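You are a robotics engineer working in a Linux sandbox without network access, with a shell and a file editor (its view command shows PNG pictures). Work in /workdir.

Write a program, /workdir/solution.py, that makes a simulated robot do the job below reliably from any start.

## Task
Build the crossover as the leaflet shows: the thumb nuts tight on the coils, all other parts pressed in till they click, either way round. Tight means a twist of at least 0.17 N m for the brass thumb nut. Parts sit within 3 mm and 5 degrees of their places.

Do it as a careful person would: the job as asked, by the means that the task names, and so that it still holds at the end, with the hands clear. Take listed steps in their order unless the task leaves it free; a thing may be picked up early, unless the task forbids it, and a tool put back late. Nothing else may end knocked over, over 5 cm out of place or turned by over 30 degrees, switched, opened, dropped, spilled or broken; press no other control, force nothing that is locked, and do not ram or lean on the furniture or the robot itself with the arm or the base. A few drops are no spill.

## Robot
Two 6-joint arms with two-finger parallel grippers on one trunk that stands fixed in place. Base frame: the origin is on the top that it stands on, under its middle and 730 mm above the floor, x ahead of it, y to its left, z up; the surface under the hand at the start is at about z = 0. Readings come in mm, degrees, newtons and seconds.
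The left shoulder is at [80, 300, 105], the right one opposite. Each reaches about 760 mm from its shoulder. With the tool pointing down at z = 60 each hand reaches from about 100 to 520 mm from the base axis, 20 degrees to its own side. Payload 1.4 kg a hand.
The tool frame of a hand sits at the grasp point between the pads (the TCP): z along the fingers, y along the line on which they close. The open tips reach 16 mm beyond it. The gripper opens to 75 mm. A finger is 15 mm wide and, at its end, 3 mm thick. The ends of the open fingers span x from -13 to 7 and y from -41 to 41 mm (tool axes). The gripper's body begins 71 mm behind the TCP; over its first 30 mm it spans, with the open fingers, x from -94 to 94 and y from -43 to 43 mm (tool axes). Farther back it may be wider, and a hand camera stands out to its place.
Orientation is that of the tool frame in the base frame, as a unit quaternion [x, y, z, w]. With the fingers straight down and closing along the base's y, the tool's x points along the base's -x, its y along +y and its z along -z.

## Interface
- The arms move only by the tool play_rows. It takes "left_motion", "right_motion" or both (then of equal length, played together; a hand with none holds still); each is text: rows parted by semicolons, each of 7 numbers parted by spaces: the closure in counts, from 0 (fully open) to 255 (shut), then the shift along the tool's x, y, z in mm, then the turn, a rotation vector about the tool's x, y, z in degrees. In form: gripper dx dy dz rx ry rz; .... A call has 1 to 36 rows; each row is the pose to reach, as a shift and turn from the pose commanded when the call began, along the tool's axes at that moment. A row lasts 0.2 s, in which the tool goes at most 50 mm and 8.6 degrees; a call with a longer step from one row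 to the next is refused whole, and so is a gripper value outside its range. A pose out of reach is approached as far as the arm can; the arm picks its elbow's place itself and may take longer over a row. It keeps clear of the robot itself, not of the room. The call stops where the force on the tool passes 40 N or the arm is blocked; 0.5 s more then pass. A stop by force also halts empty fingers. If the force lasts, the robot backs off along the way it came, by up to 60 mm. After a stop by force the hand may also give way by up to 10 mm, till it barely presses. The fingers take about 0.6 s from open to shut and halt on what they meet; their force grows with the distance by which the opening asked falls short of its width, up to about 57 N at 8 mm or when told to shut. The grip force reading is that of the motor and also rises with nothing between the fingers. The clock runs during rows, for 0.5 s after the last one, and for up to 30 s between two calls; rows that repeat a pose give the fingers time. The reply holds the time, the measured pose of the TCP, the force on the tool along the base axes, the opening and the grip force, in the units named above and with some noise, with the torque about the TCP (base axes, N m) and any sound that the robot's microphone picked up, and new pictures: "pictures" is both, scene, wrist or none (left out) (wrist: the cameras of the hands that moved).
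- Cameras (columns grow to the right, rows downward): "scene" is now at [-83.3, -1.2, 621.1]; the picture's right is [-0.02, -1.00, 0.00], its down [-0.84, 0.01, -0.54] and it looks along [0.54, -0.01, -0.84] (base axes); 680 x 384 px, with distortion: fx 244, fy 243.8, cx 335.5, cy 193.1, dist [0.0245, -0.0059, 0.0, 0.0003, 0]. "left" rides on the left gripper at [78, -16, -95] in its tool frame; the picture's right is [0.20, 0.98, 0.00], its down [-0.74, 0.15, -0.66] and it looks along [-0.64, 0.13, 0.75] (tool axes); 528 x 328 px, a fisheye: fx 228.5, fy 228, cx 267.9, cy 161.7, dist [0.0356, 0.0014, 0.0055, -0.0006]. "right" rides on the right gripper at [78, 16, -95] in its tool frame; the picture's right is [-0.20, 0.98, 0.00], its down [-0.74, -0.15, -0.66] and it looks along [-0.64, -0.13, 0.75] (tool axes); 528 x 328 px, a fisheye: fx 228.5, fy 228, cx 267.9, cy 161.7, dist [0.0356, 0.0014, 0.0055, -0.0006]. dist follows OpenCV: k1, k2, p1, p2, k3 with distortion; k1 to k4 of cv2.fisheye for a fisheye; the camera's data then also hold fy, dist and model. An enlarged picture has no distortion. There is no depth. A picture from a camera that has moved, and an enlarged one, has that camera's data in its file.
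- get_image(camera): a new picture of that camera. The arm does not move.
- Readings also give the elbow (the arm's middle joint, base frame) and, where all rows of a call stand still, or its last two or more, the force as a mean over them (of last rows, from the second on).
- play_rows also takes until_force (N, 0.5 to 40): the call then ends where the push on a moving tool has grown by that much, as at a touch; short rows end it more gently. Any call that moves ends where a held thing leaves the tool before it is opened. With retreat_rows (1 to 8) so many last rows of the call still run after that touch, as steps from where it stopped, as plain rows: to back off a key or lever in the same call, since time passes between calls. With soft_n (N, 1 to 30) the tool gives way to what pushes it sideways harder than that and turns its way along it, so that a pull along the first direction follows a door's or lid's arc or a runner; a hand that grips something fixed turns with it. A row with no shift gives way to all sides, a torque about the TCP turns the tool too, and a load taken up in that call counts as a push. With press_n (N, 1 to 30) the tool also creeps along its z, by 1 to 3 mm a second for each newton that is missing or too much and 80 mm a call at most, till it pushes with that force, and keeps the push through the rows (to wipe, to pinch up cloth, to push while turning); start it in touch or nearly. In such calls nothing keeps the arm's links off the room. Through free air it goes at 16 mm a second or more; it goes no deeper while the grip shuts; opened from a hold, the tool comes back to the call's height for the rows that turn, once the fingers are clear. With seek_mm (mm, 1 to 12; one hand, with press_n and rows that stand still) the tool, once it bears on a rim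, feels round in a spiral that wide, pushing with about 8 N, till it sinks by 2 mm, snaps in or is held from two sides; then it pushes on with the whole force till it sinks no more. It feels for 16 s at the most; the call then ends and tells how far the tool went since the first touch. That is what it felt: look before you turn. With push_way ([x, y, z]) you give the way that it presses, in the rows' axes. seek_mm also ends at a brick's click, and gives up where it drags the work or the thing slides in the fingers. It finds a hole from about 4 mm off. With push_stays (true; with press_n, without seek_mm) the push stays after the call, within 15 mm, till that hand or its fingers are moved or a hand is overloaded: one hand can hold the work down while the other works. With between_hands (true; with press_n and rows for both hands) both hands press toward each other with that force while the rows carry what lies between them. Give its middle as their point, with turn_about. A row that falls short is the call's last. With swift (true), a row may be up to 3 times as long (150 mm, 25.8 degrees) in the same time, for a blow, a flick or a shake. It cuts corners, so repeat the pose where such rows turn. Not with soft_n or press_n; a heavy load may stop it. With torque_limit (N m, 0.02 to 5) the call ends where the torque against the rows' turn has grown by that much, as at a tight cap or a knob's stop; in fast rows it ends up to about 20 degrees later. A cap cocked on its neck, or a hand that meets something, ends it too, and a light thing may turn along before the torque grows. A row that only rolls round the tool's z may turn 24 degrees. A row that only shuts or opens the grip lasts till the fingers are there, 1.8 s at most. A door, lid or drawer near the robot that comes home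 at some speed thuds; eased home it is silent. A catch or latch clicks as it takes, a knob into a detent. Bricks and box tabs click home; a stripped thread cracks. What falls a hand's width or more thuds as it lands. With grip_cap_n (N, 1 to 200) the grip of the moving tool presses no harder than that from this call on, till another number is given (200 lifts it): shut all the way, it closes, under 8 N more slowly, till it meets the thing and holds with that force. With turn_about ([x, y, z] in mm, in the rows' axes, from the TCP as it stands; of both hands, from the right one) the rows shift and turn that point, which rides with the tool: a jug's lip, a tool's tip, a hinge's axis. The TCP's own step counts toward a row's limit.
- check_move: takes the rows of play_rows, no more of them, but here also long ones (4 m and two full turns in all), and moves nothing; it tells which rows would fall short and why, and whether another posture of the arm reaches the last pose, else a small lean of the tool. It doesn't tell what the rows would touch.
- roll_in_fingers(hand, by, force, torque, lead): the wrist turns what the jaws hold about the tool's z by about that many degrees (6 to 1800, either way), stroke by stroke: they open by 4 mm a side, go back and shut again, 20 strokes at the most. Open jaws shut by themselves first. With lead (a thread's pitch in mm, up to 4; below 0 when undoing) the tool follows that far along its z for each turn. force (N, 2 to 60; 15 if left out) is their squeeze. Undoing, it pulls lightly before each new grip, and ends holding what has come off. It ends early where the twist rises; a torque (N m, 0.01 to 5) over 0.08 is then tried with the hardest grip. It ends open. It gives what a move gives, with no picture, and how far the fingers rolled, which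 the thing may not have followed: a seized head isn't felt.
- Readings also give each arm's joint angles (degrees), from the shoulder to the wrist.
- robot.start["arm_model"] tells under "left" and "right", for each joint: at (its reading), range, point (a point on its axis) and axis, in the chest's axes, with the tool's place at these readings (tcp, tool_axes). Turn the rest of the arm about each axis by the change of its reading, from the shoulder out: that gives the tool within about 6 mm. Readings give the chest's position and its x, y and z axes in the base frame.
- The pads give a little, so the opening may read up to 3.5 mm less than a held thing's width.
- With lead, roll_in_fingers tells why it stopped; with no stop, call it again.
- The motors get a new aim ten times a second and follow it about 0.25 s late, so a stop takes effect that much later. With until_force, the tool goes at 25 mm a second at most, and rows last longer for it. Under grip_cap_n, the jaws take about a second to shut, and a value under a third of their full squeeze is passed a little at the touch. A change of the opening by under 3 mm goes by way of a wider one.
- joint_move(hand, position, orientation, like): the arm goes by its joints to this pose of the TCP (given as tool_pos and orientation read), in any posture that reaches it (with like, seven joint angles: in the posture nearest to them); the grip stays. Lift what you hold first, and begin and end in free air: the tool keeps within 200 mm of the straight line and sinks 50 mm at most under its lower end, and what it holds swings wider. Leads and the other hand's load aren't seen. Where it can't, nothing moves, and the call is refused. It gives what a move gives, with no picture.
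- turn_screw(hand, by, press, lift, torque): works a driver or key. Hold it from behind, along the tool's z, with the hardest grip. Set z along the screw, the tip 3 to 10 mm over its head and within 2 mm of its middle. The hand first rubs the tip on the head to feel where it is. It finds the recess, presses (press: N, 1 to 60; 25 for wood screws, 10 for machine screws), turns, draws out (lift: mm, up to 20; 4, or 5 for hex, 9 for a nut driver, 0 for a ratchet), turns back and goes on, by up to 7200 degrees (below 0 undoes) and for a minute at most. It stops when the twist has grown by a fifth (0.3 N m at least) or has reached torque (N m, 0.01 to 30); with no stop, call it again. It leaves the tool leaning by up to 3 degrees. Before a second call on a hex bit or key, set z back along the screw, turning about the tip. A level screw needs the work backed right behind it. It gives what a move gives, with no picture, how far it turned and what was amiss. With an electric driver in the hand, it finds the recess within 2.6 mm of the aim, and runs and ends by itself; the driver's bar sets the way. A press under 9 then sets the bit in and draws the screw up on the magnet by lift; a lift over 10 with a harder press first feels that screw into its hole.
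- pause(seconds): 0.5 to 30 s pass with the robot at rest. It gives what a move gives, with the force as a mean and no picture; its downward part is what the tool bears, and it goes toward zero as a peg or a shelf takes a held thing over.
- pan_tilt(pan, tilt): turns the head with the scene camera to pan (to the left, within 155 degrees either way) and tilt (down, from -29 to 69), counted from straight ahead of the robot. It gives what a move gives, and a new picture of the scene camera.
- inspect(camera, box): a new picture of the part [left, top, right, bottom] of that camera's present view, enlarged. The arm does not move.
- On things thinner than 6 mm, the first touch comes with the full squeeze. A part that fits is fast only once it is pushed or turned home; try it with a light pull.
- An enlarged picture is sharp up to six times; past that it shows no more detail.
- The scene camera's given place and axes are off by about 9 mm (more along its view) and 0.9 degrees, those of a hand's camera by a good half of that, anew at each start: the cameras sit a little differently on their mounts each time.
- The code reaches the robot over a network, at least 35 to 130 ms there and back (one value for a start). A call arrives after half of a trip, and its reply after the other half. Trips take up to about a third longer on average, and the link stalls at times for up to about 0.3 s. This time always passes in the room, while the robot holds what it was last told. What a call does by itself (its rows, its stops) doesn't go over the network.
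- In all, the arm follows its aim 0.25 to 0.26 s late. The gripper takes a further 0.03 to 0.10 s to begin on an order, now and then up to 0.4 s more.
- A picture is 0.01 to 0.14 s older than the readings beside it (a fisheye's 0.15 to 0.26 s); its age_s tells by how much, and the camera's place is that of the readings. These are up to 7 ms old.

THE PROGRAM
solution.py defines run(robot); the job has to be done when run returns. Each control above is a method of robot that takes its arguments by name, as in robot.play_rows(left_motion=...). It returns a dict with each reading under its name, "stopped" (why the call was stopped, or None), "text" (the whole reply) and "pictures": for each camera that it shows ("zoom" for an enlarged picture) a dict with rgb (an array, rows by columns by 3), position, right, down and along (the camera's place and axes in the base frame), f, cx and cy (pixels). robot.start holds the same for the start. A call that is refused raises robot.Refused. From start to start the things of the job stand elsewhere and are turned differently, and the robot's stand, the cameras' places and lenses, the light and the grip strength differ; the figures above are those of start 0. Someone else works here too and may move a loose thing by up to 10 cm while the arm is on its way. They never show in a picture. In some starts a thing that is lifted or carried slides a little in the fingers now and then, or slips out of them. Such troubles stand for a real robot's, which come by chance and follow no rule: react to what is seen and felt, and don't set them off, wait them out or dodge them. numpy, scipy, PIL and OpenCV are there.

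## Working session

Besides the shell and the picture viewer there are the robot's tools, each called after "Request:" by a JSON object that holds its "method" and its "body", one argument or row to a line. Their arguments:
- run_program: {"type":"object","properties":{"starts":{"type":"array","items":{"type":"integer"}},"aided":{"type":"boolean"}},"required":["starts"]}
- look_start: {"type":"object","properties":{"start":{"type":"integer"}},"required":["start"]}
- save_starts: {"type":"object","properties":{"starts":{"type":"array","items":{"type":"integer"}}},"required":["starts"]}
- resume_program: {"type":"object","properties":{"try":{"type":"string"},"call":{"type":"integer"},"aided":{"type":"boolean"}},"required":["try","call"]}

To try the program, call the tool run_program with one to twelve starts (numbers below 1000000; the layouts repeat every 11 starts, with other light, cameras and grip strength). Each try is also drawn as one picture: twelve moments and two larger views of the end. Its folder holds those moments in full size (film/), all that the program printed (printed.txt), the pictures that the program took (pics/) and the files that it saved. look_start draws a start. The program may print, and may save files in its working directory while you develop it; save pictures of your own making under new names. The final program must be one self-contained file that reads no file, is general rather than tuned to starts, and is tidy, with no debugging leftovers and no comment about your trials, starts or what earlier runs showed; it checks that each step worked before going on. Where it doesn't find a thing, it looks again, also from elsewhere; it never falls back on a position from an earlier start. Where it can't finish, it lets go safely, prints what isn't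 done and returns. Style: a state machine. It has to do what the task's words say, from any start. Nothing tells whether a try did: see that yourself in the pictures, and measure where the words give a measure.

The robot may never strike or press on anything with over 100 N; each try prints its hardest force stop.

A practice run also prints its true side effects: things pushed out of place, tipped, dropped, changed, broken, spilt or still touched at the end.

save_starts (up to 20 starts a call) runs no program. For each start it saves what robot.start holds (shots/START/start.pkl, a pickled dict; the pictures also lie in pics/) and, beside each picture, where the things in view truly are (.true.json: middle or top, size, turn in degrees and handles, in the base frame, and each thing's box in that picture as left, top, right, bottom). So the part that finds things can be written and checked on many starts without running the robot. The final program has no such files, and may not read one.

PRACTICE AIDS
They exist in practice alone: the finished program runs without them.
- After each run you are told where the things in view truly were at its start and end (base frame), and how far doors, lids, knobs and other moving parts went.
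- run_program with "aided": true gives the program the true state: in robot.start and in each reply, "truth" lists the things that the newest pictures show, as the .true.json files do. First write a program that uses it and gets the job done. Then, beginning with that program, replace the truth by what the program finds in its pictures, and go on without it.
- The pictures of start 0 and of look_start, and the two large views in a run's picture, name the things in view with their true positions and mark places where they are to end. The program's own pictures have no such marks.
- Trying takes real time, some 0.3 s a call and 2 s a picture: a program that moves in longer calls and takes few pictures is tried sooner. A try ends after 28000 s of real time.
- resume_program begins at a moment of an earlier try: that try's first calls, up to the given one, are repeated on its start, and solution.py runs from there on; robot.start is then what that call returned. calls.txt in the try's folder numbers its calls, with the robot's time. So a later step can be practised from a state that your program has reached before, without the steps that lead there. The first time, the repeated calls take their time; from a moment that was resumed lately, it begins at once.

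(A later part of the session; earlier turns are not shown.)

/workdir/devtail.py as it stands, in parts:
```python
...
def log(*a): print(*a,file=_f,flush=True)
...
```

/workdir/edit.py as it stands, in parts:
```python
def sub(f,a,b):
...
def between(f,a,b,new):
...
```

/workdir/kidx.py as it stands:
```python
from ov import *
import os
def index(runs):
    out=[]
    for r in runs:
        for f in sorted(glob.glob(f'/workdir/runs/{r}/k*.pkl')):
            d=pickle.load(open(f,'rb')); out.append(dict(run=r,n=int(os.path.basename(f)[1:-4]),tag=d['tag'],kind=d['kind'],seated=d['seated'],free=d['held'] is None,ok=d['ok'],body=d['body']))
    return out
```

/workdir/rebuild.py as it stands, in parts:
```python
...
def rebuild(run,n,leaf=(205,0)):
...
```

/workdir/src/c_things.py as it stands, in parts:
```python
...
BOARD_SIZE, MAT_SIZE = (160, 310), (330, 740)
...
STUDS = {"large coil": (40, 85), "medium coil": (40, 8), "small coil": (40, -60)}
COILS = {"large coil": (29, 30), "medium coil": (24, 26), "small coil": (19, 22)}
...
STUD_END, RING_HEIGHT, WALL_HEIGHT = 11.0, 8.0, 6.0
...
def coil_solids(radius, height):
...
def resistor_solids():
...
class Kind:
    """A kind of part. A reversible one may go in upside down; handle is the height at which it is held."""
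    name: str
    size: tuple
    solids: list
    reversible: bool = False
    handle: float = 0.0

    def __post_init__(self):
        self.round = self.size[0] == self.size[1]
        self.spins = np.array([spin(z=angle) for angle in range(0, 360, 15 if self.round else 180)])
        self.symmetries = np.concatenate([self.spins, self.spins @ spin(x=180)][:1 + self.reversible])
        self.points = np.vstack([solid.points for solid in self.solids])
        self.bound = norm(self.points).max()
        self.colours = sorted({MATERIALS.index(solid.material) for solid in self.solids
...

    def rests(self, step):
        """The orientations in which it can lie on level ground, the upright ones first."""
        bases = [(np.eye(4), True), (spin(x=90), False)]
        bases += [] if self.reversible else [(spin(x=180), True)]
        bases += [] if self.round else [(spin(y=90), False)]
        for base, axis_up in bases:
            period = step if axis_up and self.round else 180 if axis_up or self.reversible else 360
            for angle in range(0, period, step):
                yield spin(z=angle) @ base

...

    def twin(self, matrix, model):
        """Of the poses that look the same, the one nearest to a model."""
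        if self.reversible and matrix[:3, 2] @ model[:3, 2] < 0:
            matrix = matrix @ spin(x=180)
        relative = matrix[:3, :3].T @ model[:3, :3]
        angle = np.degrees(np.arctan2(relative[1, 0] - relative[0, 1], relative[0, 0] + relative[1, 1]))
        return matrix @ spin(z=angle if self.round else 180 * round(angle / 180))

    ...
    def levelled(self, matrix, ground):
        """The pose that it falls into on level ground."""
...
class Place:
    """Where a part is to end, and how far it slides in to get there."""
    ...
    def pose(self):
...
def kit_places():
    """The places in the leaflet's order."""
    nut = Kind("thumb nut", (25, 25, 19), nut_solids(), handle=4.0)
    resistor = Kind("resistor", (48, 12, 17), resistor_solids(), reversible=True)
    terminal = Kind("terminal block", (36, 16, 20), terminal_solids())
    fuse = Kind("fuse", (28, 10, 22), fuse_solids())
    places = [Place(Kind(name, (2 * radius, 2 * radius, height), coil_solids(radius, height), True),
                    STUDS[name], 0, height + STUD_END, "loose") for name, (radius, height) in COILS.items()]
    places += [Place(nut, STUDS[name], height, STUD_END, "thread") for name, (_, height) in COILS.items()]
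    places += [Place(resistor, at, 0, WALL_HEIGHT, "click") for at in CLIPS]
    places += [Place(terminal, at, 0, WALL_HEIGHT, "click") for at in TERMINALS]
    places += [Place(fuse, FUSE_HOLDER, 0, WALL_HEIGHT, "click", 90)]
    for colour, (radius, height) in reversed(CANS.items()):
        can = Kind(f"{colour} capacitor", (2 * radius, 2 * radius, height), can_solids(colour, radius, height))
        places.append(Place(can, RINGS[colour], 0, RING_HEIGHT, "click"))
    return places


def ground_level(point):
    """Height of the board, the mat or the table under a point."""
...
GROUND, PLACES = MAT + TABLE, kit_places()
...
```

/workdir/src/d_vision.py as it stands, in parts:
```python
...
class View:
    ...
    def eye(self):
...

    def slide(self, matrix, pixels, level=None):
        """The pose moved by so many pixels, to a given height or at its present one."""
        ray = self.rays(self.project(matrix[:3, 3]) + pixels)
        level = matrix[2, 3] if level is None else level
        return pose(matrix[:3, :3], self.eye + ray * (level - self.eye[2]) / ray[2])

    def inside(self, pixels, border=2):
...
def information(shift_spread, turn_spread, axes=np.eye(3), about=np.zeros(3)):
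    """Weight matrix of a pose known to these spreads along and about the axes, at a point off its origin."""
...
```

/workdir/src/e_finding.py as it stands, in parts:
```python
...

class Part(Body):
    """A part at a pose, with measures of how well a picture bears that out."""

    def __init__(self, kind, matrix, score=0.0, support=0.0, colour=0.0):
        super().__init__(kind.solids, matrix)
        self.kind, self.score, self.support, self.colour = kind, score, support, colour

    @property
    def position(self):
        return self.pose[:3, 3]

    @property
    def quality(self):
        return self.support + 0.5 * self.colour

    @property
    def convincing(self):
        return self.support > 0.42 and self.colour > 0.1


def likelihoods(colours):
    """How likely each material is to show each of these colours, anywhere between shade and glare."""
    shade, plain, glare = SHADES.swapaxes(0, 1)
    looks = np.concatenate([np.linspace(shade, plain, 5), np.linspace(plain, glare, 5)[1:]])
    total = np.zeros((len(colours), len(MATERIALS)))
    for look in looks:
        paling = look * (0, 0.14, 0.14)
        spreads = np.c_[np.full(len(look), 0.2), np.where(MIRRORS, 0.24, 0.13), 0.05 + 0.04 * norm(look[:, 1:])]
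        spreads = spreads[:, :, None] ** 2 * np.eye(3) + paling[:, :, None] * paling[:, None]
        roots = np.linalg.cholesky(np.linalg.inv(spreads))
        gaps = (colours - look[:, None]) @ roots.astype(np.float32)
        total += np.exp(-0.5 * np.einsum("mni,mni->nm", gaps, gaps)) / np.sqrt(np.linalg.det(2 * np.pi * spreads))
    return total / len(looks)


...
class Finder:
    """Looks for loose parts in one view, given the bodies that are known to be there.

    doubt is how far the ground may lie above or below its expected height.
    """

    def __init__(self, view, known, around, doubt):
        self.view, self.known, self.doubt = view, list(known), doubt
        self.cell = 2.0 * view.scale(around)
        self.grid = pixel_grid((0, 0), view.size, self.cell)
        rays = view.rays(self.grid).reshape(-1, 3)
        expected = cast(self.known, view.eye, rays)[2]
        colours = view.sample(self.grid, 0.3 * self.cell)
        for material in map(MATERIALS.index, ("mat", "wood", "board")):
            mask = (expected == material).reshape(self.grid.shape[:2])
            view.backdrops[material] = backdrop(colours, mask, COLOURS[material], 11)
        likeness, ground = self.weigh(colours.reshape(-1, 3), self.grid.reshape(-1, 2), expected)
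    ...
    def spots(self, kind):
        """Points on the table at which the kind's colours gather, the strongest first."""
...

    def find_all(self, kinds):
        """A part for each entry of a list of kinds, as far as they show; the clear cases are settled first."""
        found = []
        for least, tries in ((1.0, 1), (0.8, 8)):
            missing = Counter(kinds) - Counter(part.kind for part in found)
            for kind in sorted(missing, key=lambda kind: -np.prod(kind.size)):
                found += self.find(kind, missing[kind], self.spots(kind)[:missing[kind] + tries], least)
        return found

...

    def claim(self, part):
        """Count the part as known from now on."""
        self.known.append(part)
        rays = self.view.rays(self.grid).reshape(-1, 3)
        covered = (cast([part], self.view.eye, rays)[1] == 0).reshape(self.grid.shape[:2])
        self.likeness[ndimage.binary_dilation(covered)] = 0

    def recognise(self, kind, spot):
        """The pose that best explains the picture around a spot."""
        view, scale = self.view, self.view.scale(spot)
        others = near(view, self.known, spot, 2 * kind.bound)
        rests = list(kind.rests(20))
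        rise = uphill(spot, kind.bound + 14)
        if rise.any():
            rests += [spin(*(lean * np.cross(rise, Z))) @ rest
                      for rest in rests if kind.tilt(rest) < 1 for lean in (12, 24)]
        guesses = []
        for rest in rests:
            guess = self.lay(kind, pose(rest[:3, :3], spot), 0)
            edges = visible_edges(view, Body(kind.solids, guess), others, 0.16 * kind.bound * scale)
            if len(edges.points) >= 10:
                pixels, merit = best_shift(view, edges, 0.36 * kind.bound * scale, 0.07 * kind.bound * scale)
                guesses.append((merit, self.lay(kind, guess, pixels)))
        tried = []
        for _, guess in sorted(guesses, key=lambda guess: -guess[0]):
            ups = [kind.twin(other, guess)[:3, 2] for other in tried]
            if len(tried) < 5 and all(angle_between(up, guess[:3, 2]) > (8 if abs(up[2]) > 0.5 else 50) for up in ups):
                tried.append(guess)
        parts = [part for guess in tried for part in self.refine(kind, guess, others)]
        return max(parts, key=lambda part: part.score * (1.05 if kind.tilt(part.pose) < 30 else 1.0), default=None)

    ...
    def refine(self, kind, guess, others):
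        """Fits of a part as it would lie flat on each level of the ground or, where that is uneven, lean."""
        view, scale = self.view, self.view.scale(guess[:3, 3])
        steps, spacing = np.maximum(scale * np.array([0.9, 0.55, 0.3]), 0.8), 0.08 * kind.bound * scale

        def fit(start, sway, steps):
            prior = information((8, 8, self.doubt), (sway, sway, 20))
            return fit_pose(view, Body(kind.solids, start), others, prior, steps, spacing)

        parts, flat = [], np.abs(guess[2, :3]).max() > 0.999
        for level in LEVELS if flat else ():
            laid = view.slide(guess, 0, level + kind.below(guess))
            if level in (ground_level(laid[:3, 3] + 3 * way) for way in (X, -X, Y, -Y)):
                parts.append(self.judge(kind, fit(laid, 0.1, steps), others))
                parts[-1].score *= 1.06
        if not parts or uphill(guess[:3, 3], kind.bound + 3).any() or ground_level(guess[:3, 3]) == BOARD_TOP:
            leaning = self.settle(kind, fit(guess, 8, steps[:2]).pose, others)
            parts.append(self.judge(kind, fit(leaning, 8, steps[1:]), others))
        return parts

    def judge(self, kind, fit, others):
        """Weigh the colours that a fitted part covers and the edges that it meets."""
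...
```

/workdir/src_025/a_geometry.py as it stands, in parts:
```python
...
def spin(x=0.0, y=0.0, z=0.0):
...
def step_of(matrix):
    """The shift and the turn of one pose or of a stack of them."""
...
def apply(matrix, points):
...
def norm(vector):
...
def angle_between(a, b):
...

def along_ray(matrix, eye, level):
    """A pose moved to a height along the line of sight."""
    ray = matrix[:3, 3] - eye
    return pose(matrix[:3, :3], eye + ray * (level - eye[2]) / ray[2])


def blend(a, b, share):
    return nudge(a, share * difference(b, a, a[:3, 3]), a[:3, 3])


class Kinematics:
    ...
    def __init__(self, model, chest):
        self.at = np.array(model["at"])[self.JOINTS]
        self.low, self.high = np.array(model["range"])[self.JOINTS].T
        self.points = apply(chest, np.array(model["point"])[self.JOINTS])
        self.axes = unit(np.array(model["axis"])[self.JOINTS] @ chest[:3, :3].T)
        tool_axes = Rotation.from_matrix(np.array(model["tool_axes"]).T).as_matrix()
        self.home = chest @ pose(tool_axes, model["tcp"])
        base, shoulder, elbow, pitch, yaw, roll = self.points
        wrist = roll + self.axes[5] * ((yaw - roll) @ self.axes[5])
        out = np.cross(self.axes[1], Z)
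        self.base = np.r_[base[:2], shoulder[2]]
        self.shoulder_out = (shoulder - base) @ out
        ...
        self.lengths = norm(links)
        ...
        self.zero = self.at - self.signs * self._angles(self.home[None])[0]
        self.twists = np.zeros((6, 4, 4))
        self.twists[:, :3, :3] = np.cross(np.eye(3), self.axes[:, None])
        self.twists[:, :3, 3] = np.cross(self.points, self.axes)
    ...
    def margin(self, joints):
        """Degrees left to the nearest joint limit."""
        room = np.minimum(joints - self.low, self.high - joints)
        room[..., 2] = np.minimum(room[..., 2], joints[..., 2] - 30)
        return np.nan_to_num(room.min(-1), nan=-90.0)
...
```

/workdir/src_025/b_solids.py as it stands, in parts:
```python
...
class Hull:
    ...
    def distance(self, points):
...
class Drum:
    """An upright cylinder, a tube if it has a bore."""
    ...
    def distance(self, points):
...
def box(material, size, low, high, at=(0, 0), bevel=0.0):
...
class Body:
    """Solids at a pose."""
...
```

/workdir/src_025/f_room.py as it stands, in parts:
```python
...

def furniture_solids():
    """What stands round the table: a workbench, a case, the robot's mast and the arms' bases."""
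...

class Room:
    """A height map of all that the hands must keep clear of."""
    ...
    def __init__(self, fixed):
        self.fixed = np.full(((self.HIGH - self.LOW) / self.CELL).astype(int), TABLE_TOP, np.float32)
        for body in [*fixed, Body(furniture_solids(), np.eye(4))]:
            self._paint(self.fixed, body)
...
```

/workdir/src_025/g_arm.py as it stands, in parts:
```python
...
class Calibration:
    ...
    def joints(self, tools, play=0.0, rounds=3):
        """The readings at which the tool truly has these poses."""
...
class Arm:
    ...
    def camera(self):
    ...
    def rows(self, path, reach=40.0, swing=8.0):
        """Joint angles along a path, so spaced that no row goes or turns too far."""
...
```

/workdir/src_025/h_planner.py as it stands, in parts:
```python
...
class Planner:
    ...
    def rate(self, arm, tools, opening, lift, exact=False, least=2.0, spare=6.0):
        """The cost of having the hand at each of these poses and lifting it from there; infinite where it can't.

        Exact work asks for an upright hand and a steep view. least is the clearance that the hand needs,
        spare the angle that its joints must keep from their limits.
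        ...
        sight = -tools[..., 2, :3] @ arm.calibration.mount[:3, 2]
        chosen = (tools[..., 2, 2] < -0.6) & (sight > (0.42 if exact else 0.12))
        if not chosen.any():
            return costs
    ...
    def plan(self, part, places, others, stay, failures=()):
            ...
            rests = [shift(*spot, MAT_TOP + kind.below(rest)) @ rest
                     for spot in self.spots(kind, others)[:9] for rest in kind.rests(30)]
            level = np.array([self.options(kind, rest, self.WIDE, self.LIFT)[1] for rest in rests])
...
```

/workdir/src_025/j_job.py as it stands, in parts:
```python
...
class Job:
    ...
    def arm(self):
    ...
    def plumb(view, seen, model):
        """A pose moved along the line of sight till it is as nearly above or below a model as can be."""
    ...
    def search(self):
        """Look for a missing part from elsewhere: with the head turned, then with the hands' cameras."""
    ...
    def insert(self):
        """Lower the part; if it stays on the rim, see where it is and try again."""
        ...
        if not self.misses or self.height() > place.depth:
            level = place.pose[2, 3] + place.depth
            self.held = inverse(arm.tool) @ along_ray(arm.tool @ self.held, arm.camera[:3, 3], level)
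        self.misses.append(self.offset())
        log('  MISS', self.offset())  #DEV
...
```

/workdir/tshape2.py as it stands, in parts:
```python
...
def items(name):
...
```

```bash
cd /workdir && awk '/plan fuse/{f=1} /plan black/{f=0} f' runs/025_start10/log.txt | grep -v travel | cut -c1-190; ls runs/025_start10 | grep -v "^k[0-9]"; cat runs/025_start10/printed.txt | tail -5
```

```text
  plan fuse [-205. -169.  -11.   -0.   -0.  164.] right 10 25.0 [-204. -169.    3.   11.   -2.  164.] cost 1.3 True [  48. -112.   11.    0.    0.   90.]
[look] t=1194 real=2118 call=657
  size cue fuse [ 0.11 -0.06  0.22]
  seen 0.86 0.99 [ 2.06 -0.39  2.32] tilt 9.9
  plan fuse [-203. -169.   -9.   12.   -8.  163.] right 10 25.0 [-200. -172.    5.   22.  -10.  162.] cost 2.3 True [  48. -112.   11.    0.    0.   90.]
[grasp] t=1199 real=2127 call=659
  near ['0.55/-7', '0.63/-2', '0.61/5'] moved [-0.87 -0.16  2.91] turned [-0.21  7.4   0.34] SLID  #163
  held [ 1.31 -0.75  0.01] [-0.03 -0.    0.  ]
[carry] t=1209 real=2137 call=666
  facing 1.0752538409622194
[align] t=1212 real=2143 call=667
  register 0.86 1003 [-0.37 -0.41  1.62 -0.32 -0.23  0.42]  #164
  near ['0.75/23', '0.76/23', '0.78/20'] moved [ 0.17  0.41 -1.65] turned [-0.02  5.89  0.09]   #165
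  held [-0.33  0.07  1.06] [-0.02 -0.02  0.02]
  offset [-1.38 -0.23] height 22.5
  register 0.82 784 [ 0.58  0.2  -0.11  0.13 -0.2  -0.22]  #166
  near ['0.75/24', '0.75/24', '0.76/23'] moved [ 0.62  0.2  -1.24] turned [ 0.1   5.53 -0.11]   #167
  held [-0.04  0.01  0.19] [-0.02 -0.03  0.03]
  offset [0.57 0.79] height 12.6
[insert] t=1214 real=2154 call=670
  entered 1.6 aim [0. 0.] offset [-1.32 -0.17] False
  register 0.84 778 [ 0.71 -0.26  0.02 -0.07  0.04 -0.1 ]  #168
  near ['0.68/18', '0.68/18', '0.73/19'] moved [ 0.71  0.19 -1.19] turned [-0.2   5.97 -0.01]   #169
  held [-0.01  0.    0.03] [-0.02 -0.02  0.02]
  depth -0.9 -1.6 offset [-0.63 -0.46]
  MISS [-0.36  0.89]
[insert] t=1218 real=2164 call=672
  entered 0.1 aim [ 0.  -0.5] offset [-0.26  0.85] False
  register 0.83 750 [-0.15  0.01 -0.31  0.1  -0.09 -0.34]  #170
  near ['0.68/21', '0.70/22', '0.75/23'] moved [ 1.44  0.3  -2.16] turned [-0.56  6.45  0.4 ]   #171
  held [ 0.04 -0.01 -0.13] [-0.01 -0.01  0.01]
  depth -0.4 0.4 offset [-0.33  0.9 ]
  MISS [-0.33  0.9 ]
[insert] t=1223 real=2181 call=676
  entered -1.6 aim [ 0.   -0.75] offset [0.28 0.24] False
  register 0.83 739 [-0.6   0.54 -0.23 -0.1   0.05  0.14]  #172
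  near ['0.63/17', '0.63/17', '0.75/19'] moved [ 1.17  0.31 -2.02] turned [-0.38  7.78  0.44]   #173
  held [-0.03  0.01  0.09] [-0.   -0.    0.02]
  depth 1.1 1.8 offset [-0.38  0.74]
    ! {'heard': 'snap'}
  nudged -4.1 True
[press] t=1232 real=2206 call=681
  eased 3.8 offset [-1.04  1.3 ]
[release] t=1233 real=2210 call=682
  register 0.78 606 [-0.05 -0.34  0.53  0.14  0.23 -0.  ]  #174
  near ['0.73/25', '0.72/23', '0.79/24'] moved [-0.23  0.64 -4.47] turned [-3.19  3.6  -1.28]   #175
  home [-0.5   0.1   3.91 -0.01  0.02  0.02] True
[done] t=1237 real=2218 call=685
[choose] t=1237 real=2218 call=685
calib.pkl
calls.txt
film
film.png
log.txt
pics
printed.txt
solution.py
track.pkl
Fitted: the fuse at (48, -112).
Fitted: the black capacitor at (-37, -36).
Fitted: the red capacitor at (-37, 3).
Fitted: the blue capacitor at (-37, 47).
Fitted: the yellow capacitor at (-37, 95).
```

```bash
cd /workdir && diff src_025/f_room.py src/f_room.py; cat lib2.py | head -30; cat > tface.py <<'E'
from rebuild import *
import re
for run in ('025_start10','025_start7','025_start6'):
    L=open(f'runs/{run}/log.txt').read().splitlines()
    for i,l in enumerate(L):
        if "can't be fitted" in l:
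            n=int(re.findall(r'#(\d+)',''.join(L[max(0,i-8):i]))[-1]); pl=[x for x in L[:i] if '  plan ' in x][-1]
            job,d=rebuild(run,n); k=KN[d['kind']]; arm=job.arms[0 if ' left ' in pl else 1]; w=float(re.search(r'(left|right) (\S+)',pl).group(2))
            held=inverse(d['tool'])@d['body']; out=[]
            for place in PLACES:
                if place.kind is k:
                    tools=place.pose@k.symmetries@inverse(held)
                    out.append(job.planner.rate(arm,tools,w+6,place.hover,least=-3.0,spare=2.0).min())
            print(run,n,k.name,np.round(out,1),step_of(held@spin(y=180)).round(1))
E
export OMP_NUM_THREADS=1; python tface.py
```

```text
from lib import *
for _f in sorted(glob.glob('/workdir/src/[b-z]_*.py')): exec(compile(open(_f).read(),_f,'exec'))
from mont import mont
def draw(view,body,others=(),sp=3,im=None,col=(255,0,255),z=1):
    if im is None: im=cv2.resize(np.ascontiguousarray(view.rgb[:,:,::-1]),None,fx=z,fy=z,interpolation=cv2.INTER_CUBIC)
    e=visible_edges(view,body,list(others),sp)
    for p,c in zip(e.pixels,~e.sure):
        q=(p+.5)*z-.5; im[int(round(q[1])),int(round(q[0]))]=(255,255,0) if c else col
    return im
025_start10 24 large coil [0.4] [ -0.5   0.1  16.   -3.9  14.5 -29.8]
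025_start10 27 large coil [0.4] [   2.    -0.    16.   -13.6   10.4 -104.3]
025_start10 40 medium coil [0.4] [ 1.3 -0.2 10.3  9.7 12.8 74.6]
025_start10 43 medium coil [0.3] [  1.   -0.   11.7  13.    9.3 104.5]
025_start10 46 medium coil [0.4] [   1.    -0.1   11.1  -13.6   10.5 -104.3]
025_start10 59 small coil [0.4] [  3.   -0.3  13.2  -5.9  14.2 -44.7]
025_start7 17 large coil [0.9] [ -0.2  -0.1  11.2  23.5 -23.5 -87.8]
025_start7 20 large coil [0.3] [  1.4   0.   16.  -11.6  11.6 -89.5]
025_start7 25 large coil [0.3] [ 0.4  0.1 17.1  8.9 11.7 74.6]
025_start7 29 large coil [0.4] [ 1.1  0.2 16.5  5.9 14.3 44.7]
025_start7 42 medium coil [0.4] [ 0.3  0.  13.2  4.  14.8 29.8]
025_start7 45 medium coil [0.4] [  2.8  -0.   11.2  -5.8  14.1 -44.7]
025_start7 48 medium coil [0.4] [  0.4   0.1  13.7  -9.7  12.6 -74.6]
025_start7 65 small coil [0.4] [  0.7   0.   13.3  -9.7  12.6 -74.6]
025_start6 17 large coil [0.3] [-0.3  0.1 15.9  1.8 13.7 14.9]
```

```bash
cd /workdir && export OMP_NUM_THREADS=1; python crops.py 4 380 025_start10 163 163o 165 165o 173 173o 175 175o
```

```text
(no output)
```

```bash
cd /workdir && grep -n "np.linspace(camera" runs/025_start10/solution.py src/f_room.py
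```

```text
runs/025_start10/solution.py:1020:                      np.linspace(camera, (0, 0, 0), 12)])
src/f_room.py:44:                      np.linspace(camera, camera / 5, 10)])
```

View /workdir/v/m.png

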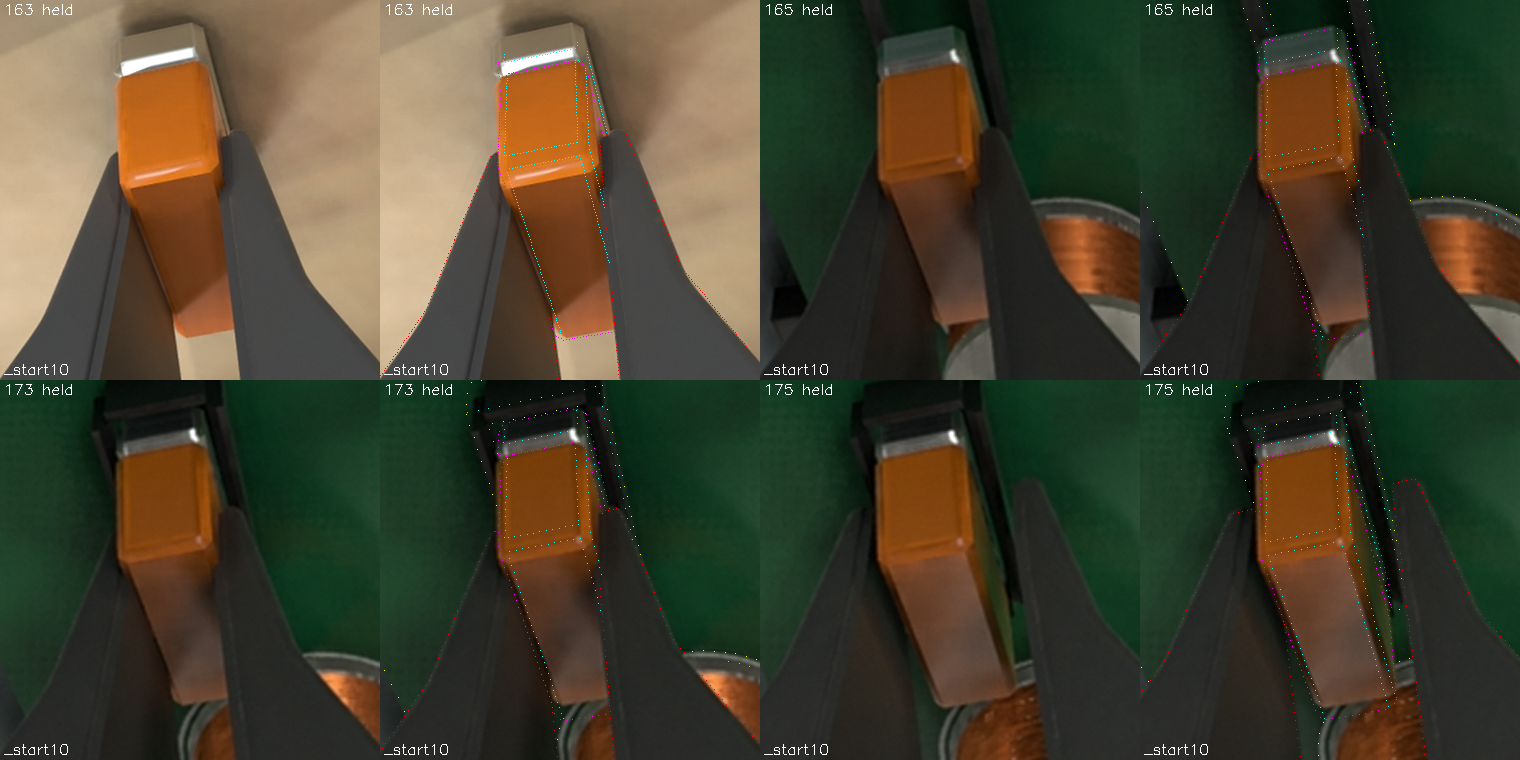

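```bash
cd /workdir && sed -n 680,688p runs/025_start10/calls.txt | cut -c1-200; cat > solution.py <<'E'
def run(robot):
    def show(tag):
        r=robot.get_image(camera="right")
        for t in r.get("truth",[]):
            if "fuse" in t["name"]: print(tag,t)
        print(tag,r.get("right_tool_pos"),r.get("right_gripper_width"))
    show("start")
    r=robot.play_rows(right_motion="255 0 0 0 0 0 0"); print(r["text"][:300]); show("gripped")
    for n in (10,20):
        r=robot.play_rows(right_motion=";".join(["255 0 0 0 0 0 0"]*10),press_n=n); print(r["right_ft_force"],r.get("heard")); show(f"pressed {n}")
    r=robot.play_rows(right_motion="200 0 0 0 0 0 0"); show("opened")
E
```

```text
680 1228.8 s inspect
681 1231.8 s play_rows
682 1233.3 s play_rows
683 1234.5 s play_rows
684 1234.7 s inspect
685 1237.0 s play_rows
686 1243.7 s play_rows
687 1243.8 s inspect
688 1246.4 s play_rows
```

Request:
{"method": "resume_program", "body": {
  "try": "025_start10",
  "call": 684,
  "aided": true
}}

```text
start 10: the program ran to its end; ended at 1239 s after 9 calls; force stops 2, the hardest at 40 N; side effects: none; picture: runs/030_start10/film.png
truly, at the start (base frame, mm): large copper coil middle [214.0, 365.0, 26.0], turned 75.0 degrees; medium copper coil middle [489.0, 343.0, 24.0], turned -114.0 degrees; small copper coil middle [500.0, 116.0, 22.0], turned 76.0 degrees; brass thumb nut middle [202.0, 120.0, 21.0], turned 22.0 degrees; brass thumb nut middle [221.0, 254.0, 21.0], turned -144.0 degrees; brass thumb nut middle [306.0, 299.0, 21.0], turned 117.0 degrees; ceramic resistor middle [144.0, -237.0, 9.0], turned -179.0 degrees; ceramic resistor middle [187.0, -53.0, 18.0], turned -90.0 degrees; green terminal block middle [161.0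, 48.0, 10.0], turned -16.0 degrees; green terminal block middle [218.0, -334.0, 8.0], turned -162.0 degrees; orange blade fuse middle [153.0, -105.0, 11.0], turned -17.0 degrees; yellow can capacitor middle [325.0, -126.0, 34.0], turned 152.0 degrees; blue can capacitor middle [542.0, -215.0, 15.0], turned 89.0 degrees; red can capacitor middle [289.0, -336.0, 18.0], turned -157.0 degrees; black can capacitor middle [454.0, -299.0, 26.0], turned -35.0 degrees; circuit board middle [357.0, 65.0, 38.0], turned -90.0 degrees
truly, at the end (base frame, mm): large copper coil middle [288.0, 243.0, 39.0], turned -21.0 degrees; medium copper coil middle [355.0, 29.0, 46.0], turned -151.0 degrees; small copper coil middle [415.0, 5.0, 41.0], turned 54.0 degrees; brass thumb nut middle [202.0, 120.0, 21.0], turned 22.0 degrees; brass thumb nut middle [409.0, 144.0, 35.0], turned -114.0 degrees; brass thumb nut middle [306.0, 299.0, 21.0], turned 117.0 degrees; ceramic resistor middle [317.0, -40.0, 31.0], turned 90.0 degrees; ceramic resistor middle [185.0, -53.0, 17.0], turned -90.0 degrees; green terminal block middle [358.0, 204.0, 36.0], turned 90.0 degrees; green terminal block middle [359.0, -74.0, 35.0], turned 91.0 degrees; orange blade fuse middle [405.0, -46.0, 34.0], turned -91.0 degrees; yellow can capacitor middle [325.0, -126.0, 34.0], turned 152.0 degrees; blue can capacitor middle [542.0, -215.0, 15.0], turned 89.0 degrees; circuit board middle [356.0, 65.0, 38.0], turned -90.0 degrees; crossover kit board middle [357.0, 65.0, 10.0], turned -90.0 degrees; crossover leaflet middle [639.0, 40.0, 133.0], turned -90.0 degrees
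truly, parts that move: flight case left latch turns from 0 (shut) to 70 (open) degrees: 0 at the start, 0 to 0 on the way, 0 at the end; cable reeler crank turns from 0 (shut) to 360 (open) degrees: 0 at the start, 0 to 0 on the way, 0 at the end
start {'name': 'orange blade fuse', 'centre': [405.0, -46.0, 35.0], 'size': [28.0, 10.0, 22.0], 'yaw': -90.0, 'tilt': 8, 'foot_top_z': [22.0, 47.0]}
start None None
time_s: 1231.8
left_tool_pos: [271.3, 300.6, 325.7]
left_orientation: [0.003, 0.819, -0.002, 0.574]
left_ft_force: [0.1, 1.0, -1.4]
left_mean force: [0.24, 0.12, -0.1]
left_moment: [0.02, -0.01, -0.02]
left_gripper_width: 22.1
left_finger_force: 0.1
left_joint angles: [-1.1, -49.9, 0.0, 110.0, 50.0,
gripped {'name': 'orange blade fuse', 'centre': [405.0, -46.0, 35.0], 'size': [28.0, 10.0, 22.0], 'yaw': -90.0, 'tilt': 8, 'foot_top_z': [22.0, 47.0]}
gripped None None
[0.9, 1.8, 9.6] None
pressed 10 {'name': 'orange blade fuse', 'centre': [405.0, -46.0, 34.0], 'size': [28.0, 10.0, 22.0], 'yaw': -90.0, 'tilt': 7, 'foot_top_z': [22.0, 47.0]}
pressed 10 None None
[0.2, -0.3, 17.4] None
pressed 20 {'name': 'orange blade fuse', 'centre': [405.0, -46.0, 34.0], 'size': [28.0, 10.0, 22.0], 'yaw': -91.0, 'tilt': 7, 'foot_top_z': [21.0, 47.0]}
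pressed 20 None None
opened {'name': 'orange blade fuse', 'centre': [405.0, -46.0, 34.0], 'size': [28.0, 10.0, 22.0], 'yaw': -91.0, 'tilt': 5, 'foot_top_z': [22.0, 46.0]}
opened None None
```

```bash
cd /workdir && cat > tturn.py <<'E'
import re,glob,numpy as np
np.set_printoptions(precision=1,suppress=True,linewidth=200)
for f in sorted(glob.glob('runs/02[45]_*/log.txt')):
    kind=None; rows=[]; st=None; tilt=None
    def flush():
        if rows and 'coil' not in kind: print(f[5:-8],kind[:8],tilt,' '.join(rows))
    for l in open(f):
        if l.startswith('['): st=l[1:l.index(']')]
        if l.startswith('[grasp]'): flush(); rows=[]; kind=k2; tilt=t2
        m=re.match(r'  plan (.*?) \[',l)
        if m: k2=m.group(1)
        m=re.search(r'seen .* tilt (\S+)',l)
        if m: t2=m.group(1)
        m=re.search(r"near \['\S+?/(\S+?)', '\S+?/(\S+?)', '\S+?/(\S+?)'\].*turned \[(.*?)\]",l)
        if m and st in('grasp','align','insert','release'):
            t=np.array(m.group(4).split(),float); g=int(m.group(3))-int(m.group(1))
            rows.append(f"{st[0]}{t[1]:.1f}"+(f",{t[0]:.1f}" if st=='release' else '')+f"({g})"+'T'*('TURNED' in l)+'S'*('SLID' in l))
    flush()
E
python tturn.py | cut -c1-200
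```

```text
025_start10 thumb nu 0.1 g0.6(2) a-0.5(1) a1.2(1) i1.2(4) r1.7,0.5(4)
025_start10 thumb nu 0.0 g1.0(5) a-0.5(3) a-30.9(-5) i1.5(0) r0.7,-0.0(-1)
025_start10 thumb nu 0.0 g2.0(4) a1.1(0) a1.7(1) i1.4(3) r1.1,-1.7(2)
025_start10 resistor 17.4 g-2.9(10) a-4.9(25)T a0.1(0) a0.2(0) i0.1(0) r1.8,-1.2(-2)
025_start10 resistor 0.1 g-1.9(5)
025_start10 resistor 0.1 g0.3(-1) a0.1(-1) a0.1(-1) r1.0,0.1(8)
025_start10 terminal 0.0 g-0.6(2) a-0.1(2) a0.1(0) r2.0,-1.0(8)
025_start10 terminal 90.0 g-0.1(0)
025_start10 terminal 89.9 g0.7(3)
025_start10 terminal 0.1 g-0.5(1) a-0.3(1) a-0.1(0) r0.6,-0.6(0)
025_start10 fuse 9.9 g7.4(12)S a5.9(-3) a5.5(-1) i6.0(1) i6.5(2) i7.8(2) r3.6,-3.2(-1)
025_start10 black ca 0.0 g0.3(-2) a4.7(4) a7.5(5) i3.8(3) r0.5,0.3(3)
025_start10 red capa 0.1 g-9.0(11)S a12.7(-19) a-43.4(-58) i1.0(-2) r-1.9,0.7(5)
025_start10 blue cap 90.0 g2.3(-3)
025_start10 blue cap 90.3 g0.3(1)
025_start10 blue cap 0.2 g1.1(2) a1.7(-3) a4.2(26)T a-5.4(1) a-2.9(19)T a3.4(22)T i-6.9(9) r-6.5,-0.0(-1)
025_start10 yellow c 0.1 g1.0(0) a3.8(18)T a-2.9(5) a0.7(20)T i-3.7(23)T r0.3,-1.2(4)
025_start6 thumb nu 0.1 g2.0(9) a2.0(5) a1.4(1) i1.4(0) r1.2,-0.1(0)
025_start6 thumb nu 0.1 g1.6(0) a-26.4(-5) a0.7(1) i0.1(1) r-0.3,0.5(-1)
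025_start6 thumb nu 0.1 g1.9(2) a2.6(2) a-1.9(1) i2.1(7) r2.1,0.6(6)
025_start6 resistor 18.9 g-0.5(0) a-0.4(2) a-0.4(16)T i-0.1(0) r1.1,-0.0(11)
025_start6 resistor 0.1 g-2.6(11) a1.0(-11) a1.1(-10) i-0.9(1) r-0.8,-2.0(4) r-0.7,-0.5(0) i-1.0(2) r-0.6,-2.1(-1) r-0.7,-0.8(2)S i-0.9(-4) r-0.8,-1.3(-1) r-0.1,-0.6(-6) i-0.5(-3) r-0.6,-1.1(-2)
025_start6 resistor 0.1 g0.8(4) a0.7(2) a0.7(-1) i0.9(2) r1.3,0.1(3) r0.7,-0.8(2) i0.6(0) r1.3,-0.3(3) r0.7,-0.5(1) i0.7(4) r0.8,-0.5(2) r0.7,-0.6(2) i0.8(5) r1.1,-0.4(2)
025_start6 resistor 0.1 g-1.2(1) a0.9(-1) a1.7(-3) i-1.2(-5) r-1.3,-1.1(0) r-1.0,-0.4(2) i-1.1(-1) r-1.0,-1.1(-1) r-1.3,-0.1(-1) i-1.1(-1) r-0.9,-1.2(4) r-1.1,-0.2(0) i-0.8(3) r-1.0,-0.8(0)
025_start6 resistor 0.0 g-3.0(22)T a2.8(3) a3.8(-1) i1.5(-9) r-1.4,0.6(1) r-1.1,-0.1(-2) i-1.3(0) r-1.4,-0.2(0) r-1.2,0.2(5) i-1.0(1) r-1.2,-0.1(-1) r-1.1,-0.1(-1) i-1.1(-1) r-1.3,0.1(1)
025_start6 resistor 0.1 g1.1(-3) a0.9(0) a0.9(0) i1.1(5) r1.3,-0.4(-3) r1.0,-0.6(2) i0.9(3) r1.9,0.8(-4) r0.6,-1.4(16)T i0.3(-1) r1.7,0.4(-3) r0.7,-0.3(3) i0.6(-1) r0.9,-0.5(2)
025_start6 resistor 0.1 g2.0(11)
025_start6 resistor 0.1 g0.8(-2) a0.8(-1) a0.7(0) i0.8(-2) r1.0,-0.4(3) r0.7,1.5(-7) i0.6(-4) r2.2,0.8(-7) r0.8,-1.0(1) i0.6(5) r1.4,-0.3(3) r0.8,-0.6(7) i0.6(5) r1.2,-0.5(4)
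025_start6 resistor 0.1 g-34.5(-42) a-0.4(-3) a-0.9(3) i-1.6(-1) r-1.6,-1.7(8) r30.9,-0.8(-36) i36.5(-25) r-1.6,-0.8(5) r-2.1,-0.7(7) i-2.4(10) r-2.1,-1.3(11) r-2.0,-0.2(6) i-2.0(5) r-2.2,-1.3(7)
025_start6 resistor 0.0 g-1.0(4) a-0.9(3) a0.0(2) i0.2(1) i-2.2(10) r-2.2,0.7(15)T r0.5,0.6(1) i0.7(1) r-1.1,0.5(-3) r-1.2,1.0(23)T i-0.1(1) r-1.3,-0.2(1) r-0.8,-0.5(1) i-0.9(-3) r-1.0,-0.1(0)
025_start7 thumb nu 0.0 g1.6(2) a-1.7(3) a0.4(0) i1.5(0) r1.2,-1.2(1)
025_start7 thumb nu 0.0 g0.4(0) a-1.7(4) a-1.9(4) i2.9(9) r2.2,0.3(3)
025_start7 thumb nu 180.0 g19.3(-2)
025_start7 thumb nu 90.1 g0.7(5) a24.3(20)T a-0.4(8) a7.7(-3) a4.2(-6) i-2.4(-13) i-9.7(-1) i-23.5(5) r5.4,4.4(7)
025_start7 thumb nu 94.9 g27.7(-6)
025_start8 thumb nu 0.0 g1.6(9) a-1.0(2) a0.8(-1) i2.2(1) r1.9,-0.1(0)
025_start8 thumb nu 0.1 g-6.7(13) a-6.1(14) a-6.5(9) i-6.5(10) i-6.5(6) i-6.7(15)T r1.8,-1.3(5)
025_start8 thumb nu 0.0 g-3.9(2) a-4.9(2) a-1.8(-1) i0.5(0) i-5.1(-1) i-0.1(2) r3.6,-5.2(3)
025_start8 resistor 0.1 g0.0(0) a0.4(-3) a0.3(-4) r0.9,-0.4(3)
```

```bash
cd /workdir && cp -r src src_030 && cat > e1.py <<'E'
from edit import *
# --- kinds: looks the same upside down / may go in upside down
sub('c_things.py','''    """A kind of part. A reversible one may go in upside down; handle is the height at which it is held."""
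    name: str
    size: tuple
    solids: list
    reversible: bool = False
''','''    """A kind of part; handle is the height at which it is held.

    A two-faced part looks the same upside down, and a reversible one may also go in that way.
    """
    name: str
    size: tuple
    solids: list
    two_faced: bool = False
    reversible: bool = False
''')
between('c_things.py','    def rests(self, step):','    def twin(','''    def rests(self, step, either_way):
        """The orientations in which it can lie on level ground; either_way takes top and bottom as the same."""
        bases = [(np.eye(4), True), (spin(x=90), False)]
        bases += [] if either_way else [(spin(x=180), True)]
        bases += [] if self.round else [(spin(y=90), False)]
        for base, axis_up in bases:
            period = step if axis_up and self.round else 180 if axis_up or either_way else 360
            for angle in range(0, period, step):
                yield spin(z=angle) @ base

    def tilt(self, orientation):
        """How far from upright it looks."""
        tilt = angle_between(orientation[:3, 2], Z)
        return min(tilt, 180 - tilt) if self.two_faced else tilt

''')
sub('c_things.py','if self.reversible and matrix[:3, 2] @ model','if self.two_faced and matrix[:3, 2] @ model')
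sub('c_things.py','resistor_solids(), reversible=True)','resistor_solids(), two_faced=True)')
sub('c_things.py','''    places = [Place(Kind(name, (2 * radius, 2 * radius, height), coil_solids(radius, height), True),
                    STUDS[name], 0, height + STUD_END, "loose") for name, (radius, height) in COILS.items()]
''','''    places = []
    for name, (radius, height) in COILS.items():
        coil = Kind(name, (2 * radius, 2 * radius, height), coil_solids(radius, height), two_faced=True, reversible=True)
        places.append(Place(coil, STUDS[name], 0, height + STUD_END, "loose"))
''')
sub('e_finding.py','kind.rests(20)','kind.rests(20, kind.two_faced)')
sub('h_planner.py','kind.rests(30)','kind.rests(30, kind.reversible)')

# --- detection
between('e_finding.py','class Part(Body):','def likelihoods','''class Part(Body):
    """A part at a pose, with measures of how well a picture bears that out."""

    def __init__(self, kind, matrix, score=0.0, support=0.0, colour=0.0):
        super().__init__(kind.solids, matrix)
        self.kind, self.score = kind, score
        self.quality = support + 0.5 * colour if support > 0.42 and colour > 0.1 else 0.0
        self.support, self.colour = support, colour  #DEV

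    @property
    def position(self):
        return self.pose[:3, 3]


''')
sub('e_finding.py','''    doubt is how far the ground may lie above or below its expected height.
    """

    def __init__(self, view, known, around, doubt):
        self.view, self.known, self.doubt = view, list(known), doubt
''','''    slack is how far the ground may lie above or below its expected height.
    doubt tells for a part what speaks against it besides the picture.
    """

    def __init__(self, view, known, around, slack, doubt=lambda part: 0.0):
        self.view, self.known, self.slack, self.doubt = view, list(known), slack, doubt
''')
sub('e_finding.py','information((8, 8, self.doubt)','information((8, 8, self.slack)')
between('e_finding.py','    def find_all(self','    def claim(','''    def find_all(self, kinds, least=0.8):
        """A part for each entry of a list of kinds, as far as they show; the clear cases are settled first."""
        found = []
        for quality, tries in ((1.0, 1), (least, 8)):
            missing = Counter(kinds) - Counter(part.kind for part in found)
            for kind in sorted(missing, key=lambda kind: -np.prod(kind.size)):
                found += self.find(kind, missing[kind], self.spots(kind)[:missing[kind] + tries], quality)
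        return found

    def find(self, kind, count, spots, least=0.8):
        """Up to so many parts of a kind."""
        found = []
        for spot in spots:
            if sum(part.quality > 1.05 for part in found) >= count:
                break
            if any(part.quality > 0.9 and norm((spot - part.position)[:2]) < 0.7 * kind.bound for part in found):
                continue
            part = self.recognise(kind, spot)
            if part is None or any(other.distance(part.position) < 2 for other in self.known if isinstance(other, Part)):
                continue
            part.quality -= self.doubt(part)
            rivals = [other for other in found if other.distance(part.position) < 2]
            if part.quality > least and all(part.score > other.score for other in rivals):
                found = [other for other in found if other not in rivals] + [part]
        found = sorted(found, key=lambda part: -part.quality)[:count]
        for part in found:
            self.claim(part)
        return found

''')
sub('e_finding.py','''            parts.append(self.judge(kind, fit(leaning, 8, steps[1:]), others))
        return parts
''','''            leaning = self.judge(kind, fit(leaning, 8, steps[1:]), others)
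            if not self.propped(leaning):
                level = kind.levelled(leaning.pose, ground_level(leaning.position))
                leaning = self.judge(kind, fit(view.slide(pose(level[:3, :3], leaning.position), 0, level[2, 3]), 0.1, steps), others)
            parts.append(leaning)
        return parts

    def propped(self, part):
        """Whether there is anything under a part on which it could lean."""
        points = apply(part.pose, 1.1 * part.kind.points)
        levels = {ground_level(point) for point in points}
        return (len(levels) > 1 or (np.abs(points[:, :2]) < np.array(BOARD_SIZE) / 2 + 8).all(1).any()
                or any(other.distance(points).min() < 3 for other in self.known if isinstance(other, Part)))
''')

# --- robot's own body, mast
between('f_room.py','def furniture_solids','class Room','''FURNITURE = [box("wood", (600, 300), TABLE_TOP, 92, (-212, 522)),  # a workbench and a case beside the table
             box("black", (400, 300), TABLE_TOP, 150, (335, -563))]
TRUNK = [Drum("black", 55, 0, 620),  # the mast and the arms' bases, in the robot's base frame
         *(Drum("black", 60, 0, 190, (60, y)) for y in (-300, 300)),
         *(box("black", (90, 200), 0, 22, (60, y)) for y in (-300, 300))]


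''')
sub('f_room.py','''        for body in [*fixed, Body(furniture_solids(), np.eye(4))]:''','''        for body in fixed:''')
sub('a_geometry.py','''        self.twists = np.zeros((6, 4, 4))
''','''        self.mast = self.zero[0] + self.signs[0] * np.degrees(np.arctan2(-base[1], -base[0]))
        self.twists = np.zeros((6, 4, 4))
''')
sub('a_geometry.py','''        """Degrees left to the nearest joint limit."""
        room = np.minimum(joints - self.low, self.high - joints)
''','''        """Degrees left to the nearest joint limit, to a swing into the mast or to a stretched elbow."""
        room = np.minimum(joints - self.low, self.high - joints)
        room[..., 0] = np.minimum(room[..., 0], np.abs(joints[..., 0] - self.mast) - 15)
''')
between('a_geometry.py','def along_ray','def blend','''def along_ray(matrix, eye, ray, level):
    """A pose moved on to a ray from an eye, at a given height."""
    return pose(matrix[:3, :3], eye + ray * (level - eye[2]) / ray[2])


''')
sub('d_vision.py','''        level = matrix[2, 3] if level is None else level
        return pose(matrix[:3, :3], self.eye + ray * (level - self.eye[2]) / ray[2])
''','''        return along_ray(matrix, self.eye, ray, level)
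''')
sub('d_vision.py','''    def slide(self, matrix, pixels, level=None):
        """The pose moved by so many pixels, to a given height or at its present one."""''','''    def slide(self, matrix, pixels, level):
        """The pose moved by so many pixels and to a given height."""''')
sub('j_job.py','''            level = place.pose[2, 3] + place.depth
            self.held = inverse(arm.tool) @ along_ray(arm.tool @ self.held, arm.camera[:3, 3], level)
''','''            part, eye = arm.tool @ self.held, arm.camera[:3, 3]
            self.held = inverse(arm.tool) @ along_ray(part, eye, part[:3, 3] - eye, place.pose[2, 3] + place.depth)
''')

# --- planner: exact work
sub('h_planner.py','''        chosen = (tools[..., 2, 2] < -0.6) & (sight > (0.42 if exact else 0.12))
''','''        chosen = (tools[..., 2, 2] < -0.6) & (sight > 0.12)
        if exact:
            chosen &= (tools[..., 2, 2] < -0.83) & (sight > 0.42) & (sight < 0.96)
''')
sub('h_planner.py','''        Exact work asks for an upright hand and a steep view. least''','''        Exact work asks for an upright hand and a view that is neither flat nor plumb. least''')
E
python e1.py && grep -n "slide(" src/*.py | cut -c1-160; grep -n "furniture" src/*.py *.py | grep -v solution | cut -c1-120; python - <<'E'
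import pickle,glob,numpy as np,sys
sys.path.insert(0,'/workdir')
from lib2 import *
for f in sorted(glob.glob('runs/02[1459]_*/calib.pkl')):
    C=pickle.load(open(f,'rb')); print(f[5:-10],step_of(C[0][3]).round(1))
E
```

```text
src/d_vision.py:62:    def slide(self, matrix, pixels, level):
src/e_finding.py:165:            laid = self.view.slide(matrix, pixels, level + kind.below(matrix))
src/e_finding.py:191:            laid = view.slide(guess, 0, level + kind.below(guess))
src/e_finding.py:200:                leaning = self.judge(kind, fit(view.slide(pose(level[:3, :3], leaning.position), 0, level[2, 3]), 0.1, steps), others)
src/i_head.py:66:        guess = view.slide(guess, 0, TABLE_TOP)
src/j_job.py:147:        seen = self.plumb(view, seen, expected) if level is None else view.slide(seen, 0, level)
e1.py:123:between('f_room.py','def furniture_solids','class Room','''FURNITURE = [box("wood", (600, 300), TABLE_TOP, 92,
e1.py:131:sub('f_room.py','''        for body in [*fixed, Body(furniture_solids(), np.eye(4))]:''','''        for body i
021_start0 [-344.5  -71.6  -23.     0.     0.    -0.4]
021_start3 [-361.6  -66.4  -23.     0.     0.    -0.8]
021_start5 [-357.5  -76.2  -23.     0.     0.    -0.4]
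021_start9 [-357.1  -65.   -23.     0.     0.    -0.3]
024_start0 [-344.5  -71.4  -23.     0.     0.    -0.4]
024_start3 [-361.6  -66.3  -23.     0.     0.    -0.8]
024_start5 [-357.4  -76.2  -23.     0.     0.    -0.4]
024_start9 [-357.1  -65.3  -23.     0.     0.    -0.2]
025_start10 [-359.8  -54.9  -22.1    0.     0.    -0.3]
025_start6 [-351.4  -50.8  -22.1    0.     0.     1.4]
025_start7 [-365.6  -81.6  -22.1    0.     0.     0.6]
025_start8 [-366.   -55.4  -22.1    0.     0.     0.8]
029_start107 [0. 0. 0. 0. 0. 0.]
029_start121 [0. 0. 0. 0. 0. 0.]
029_start122 [0. 0. 0. 0. 0. 0.]
029_start129 [0. 0. 0. 0. 0. 0.]
029_start130 [0. 0. 0. 0. 0. 0.]
029_start138 [0. 0. 0. 0. 0. 0.]
029_start139 [0. 0. 0. 0. 0. 0.]
029_start140 [0. 0. 0. 0. 0. 0.]
029_start142 [0. 0. 0. 0. 0. 0.]
029_start146 [0. 0. 0. 0. 0. 0.]
029_start147 [0. 0. 0. 0. 0. 0.]
029_start155 [0. 0. 0. 0. 0. 0.]
```

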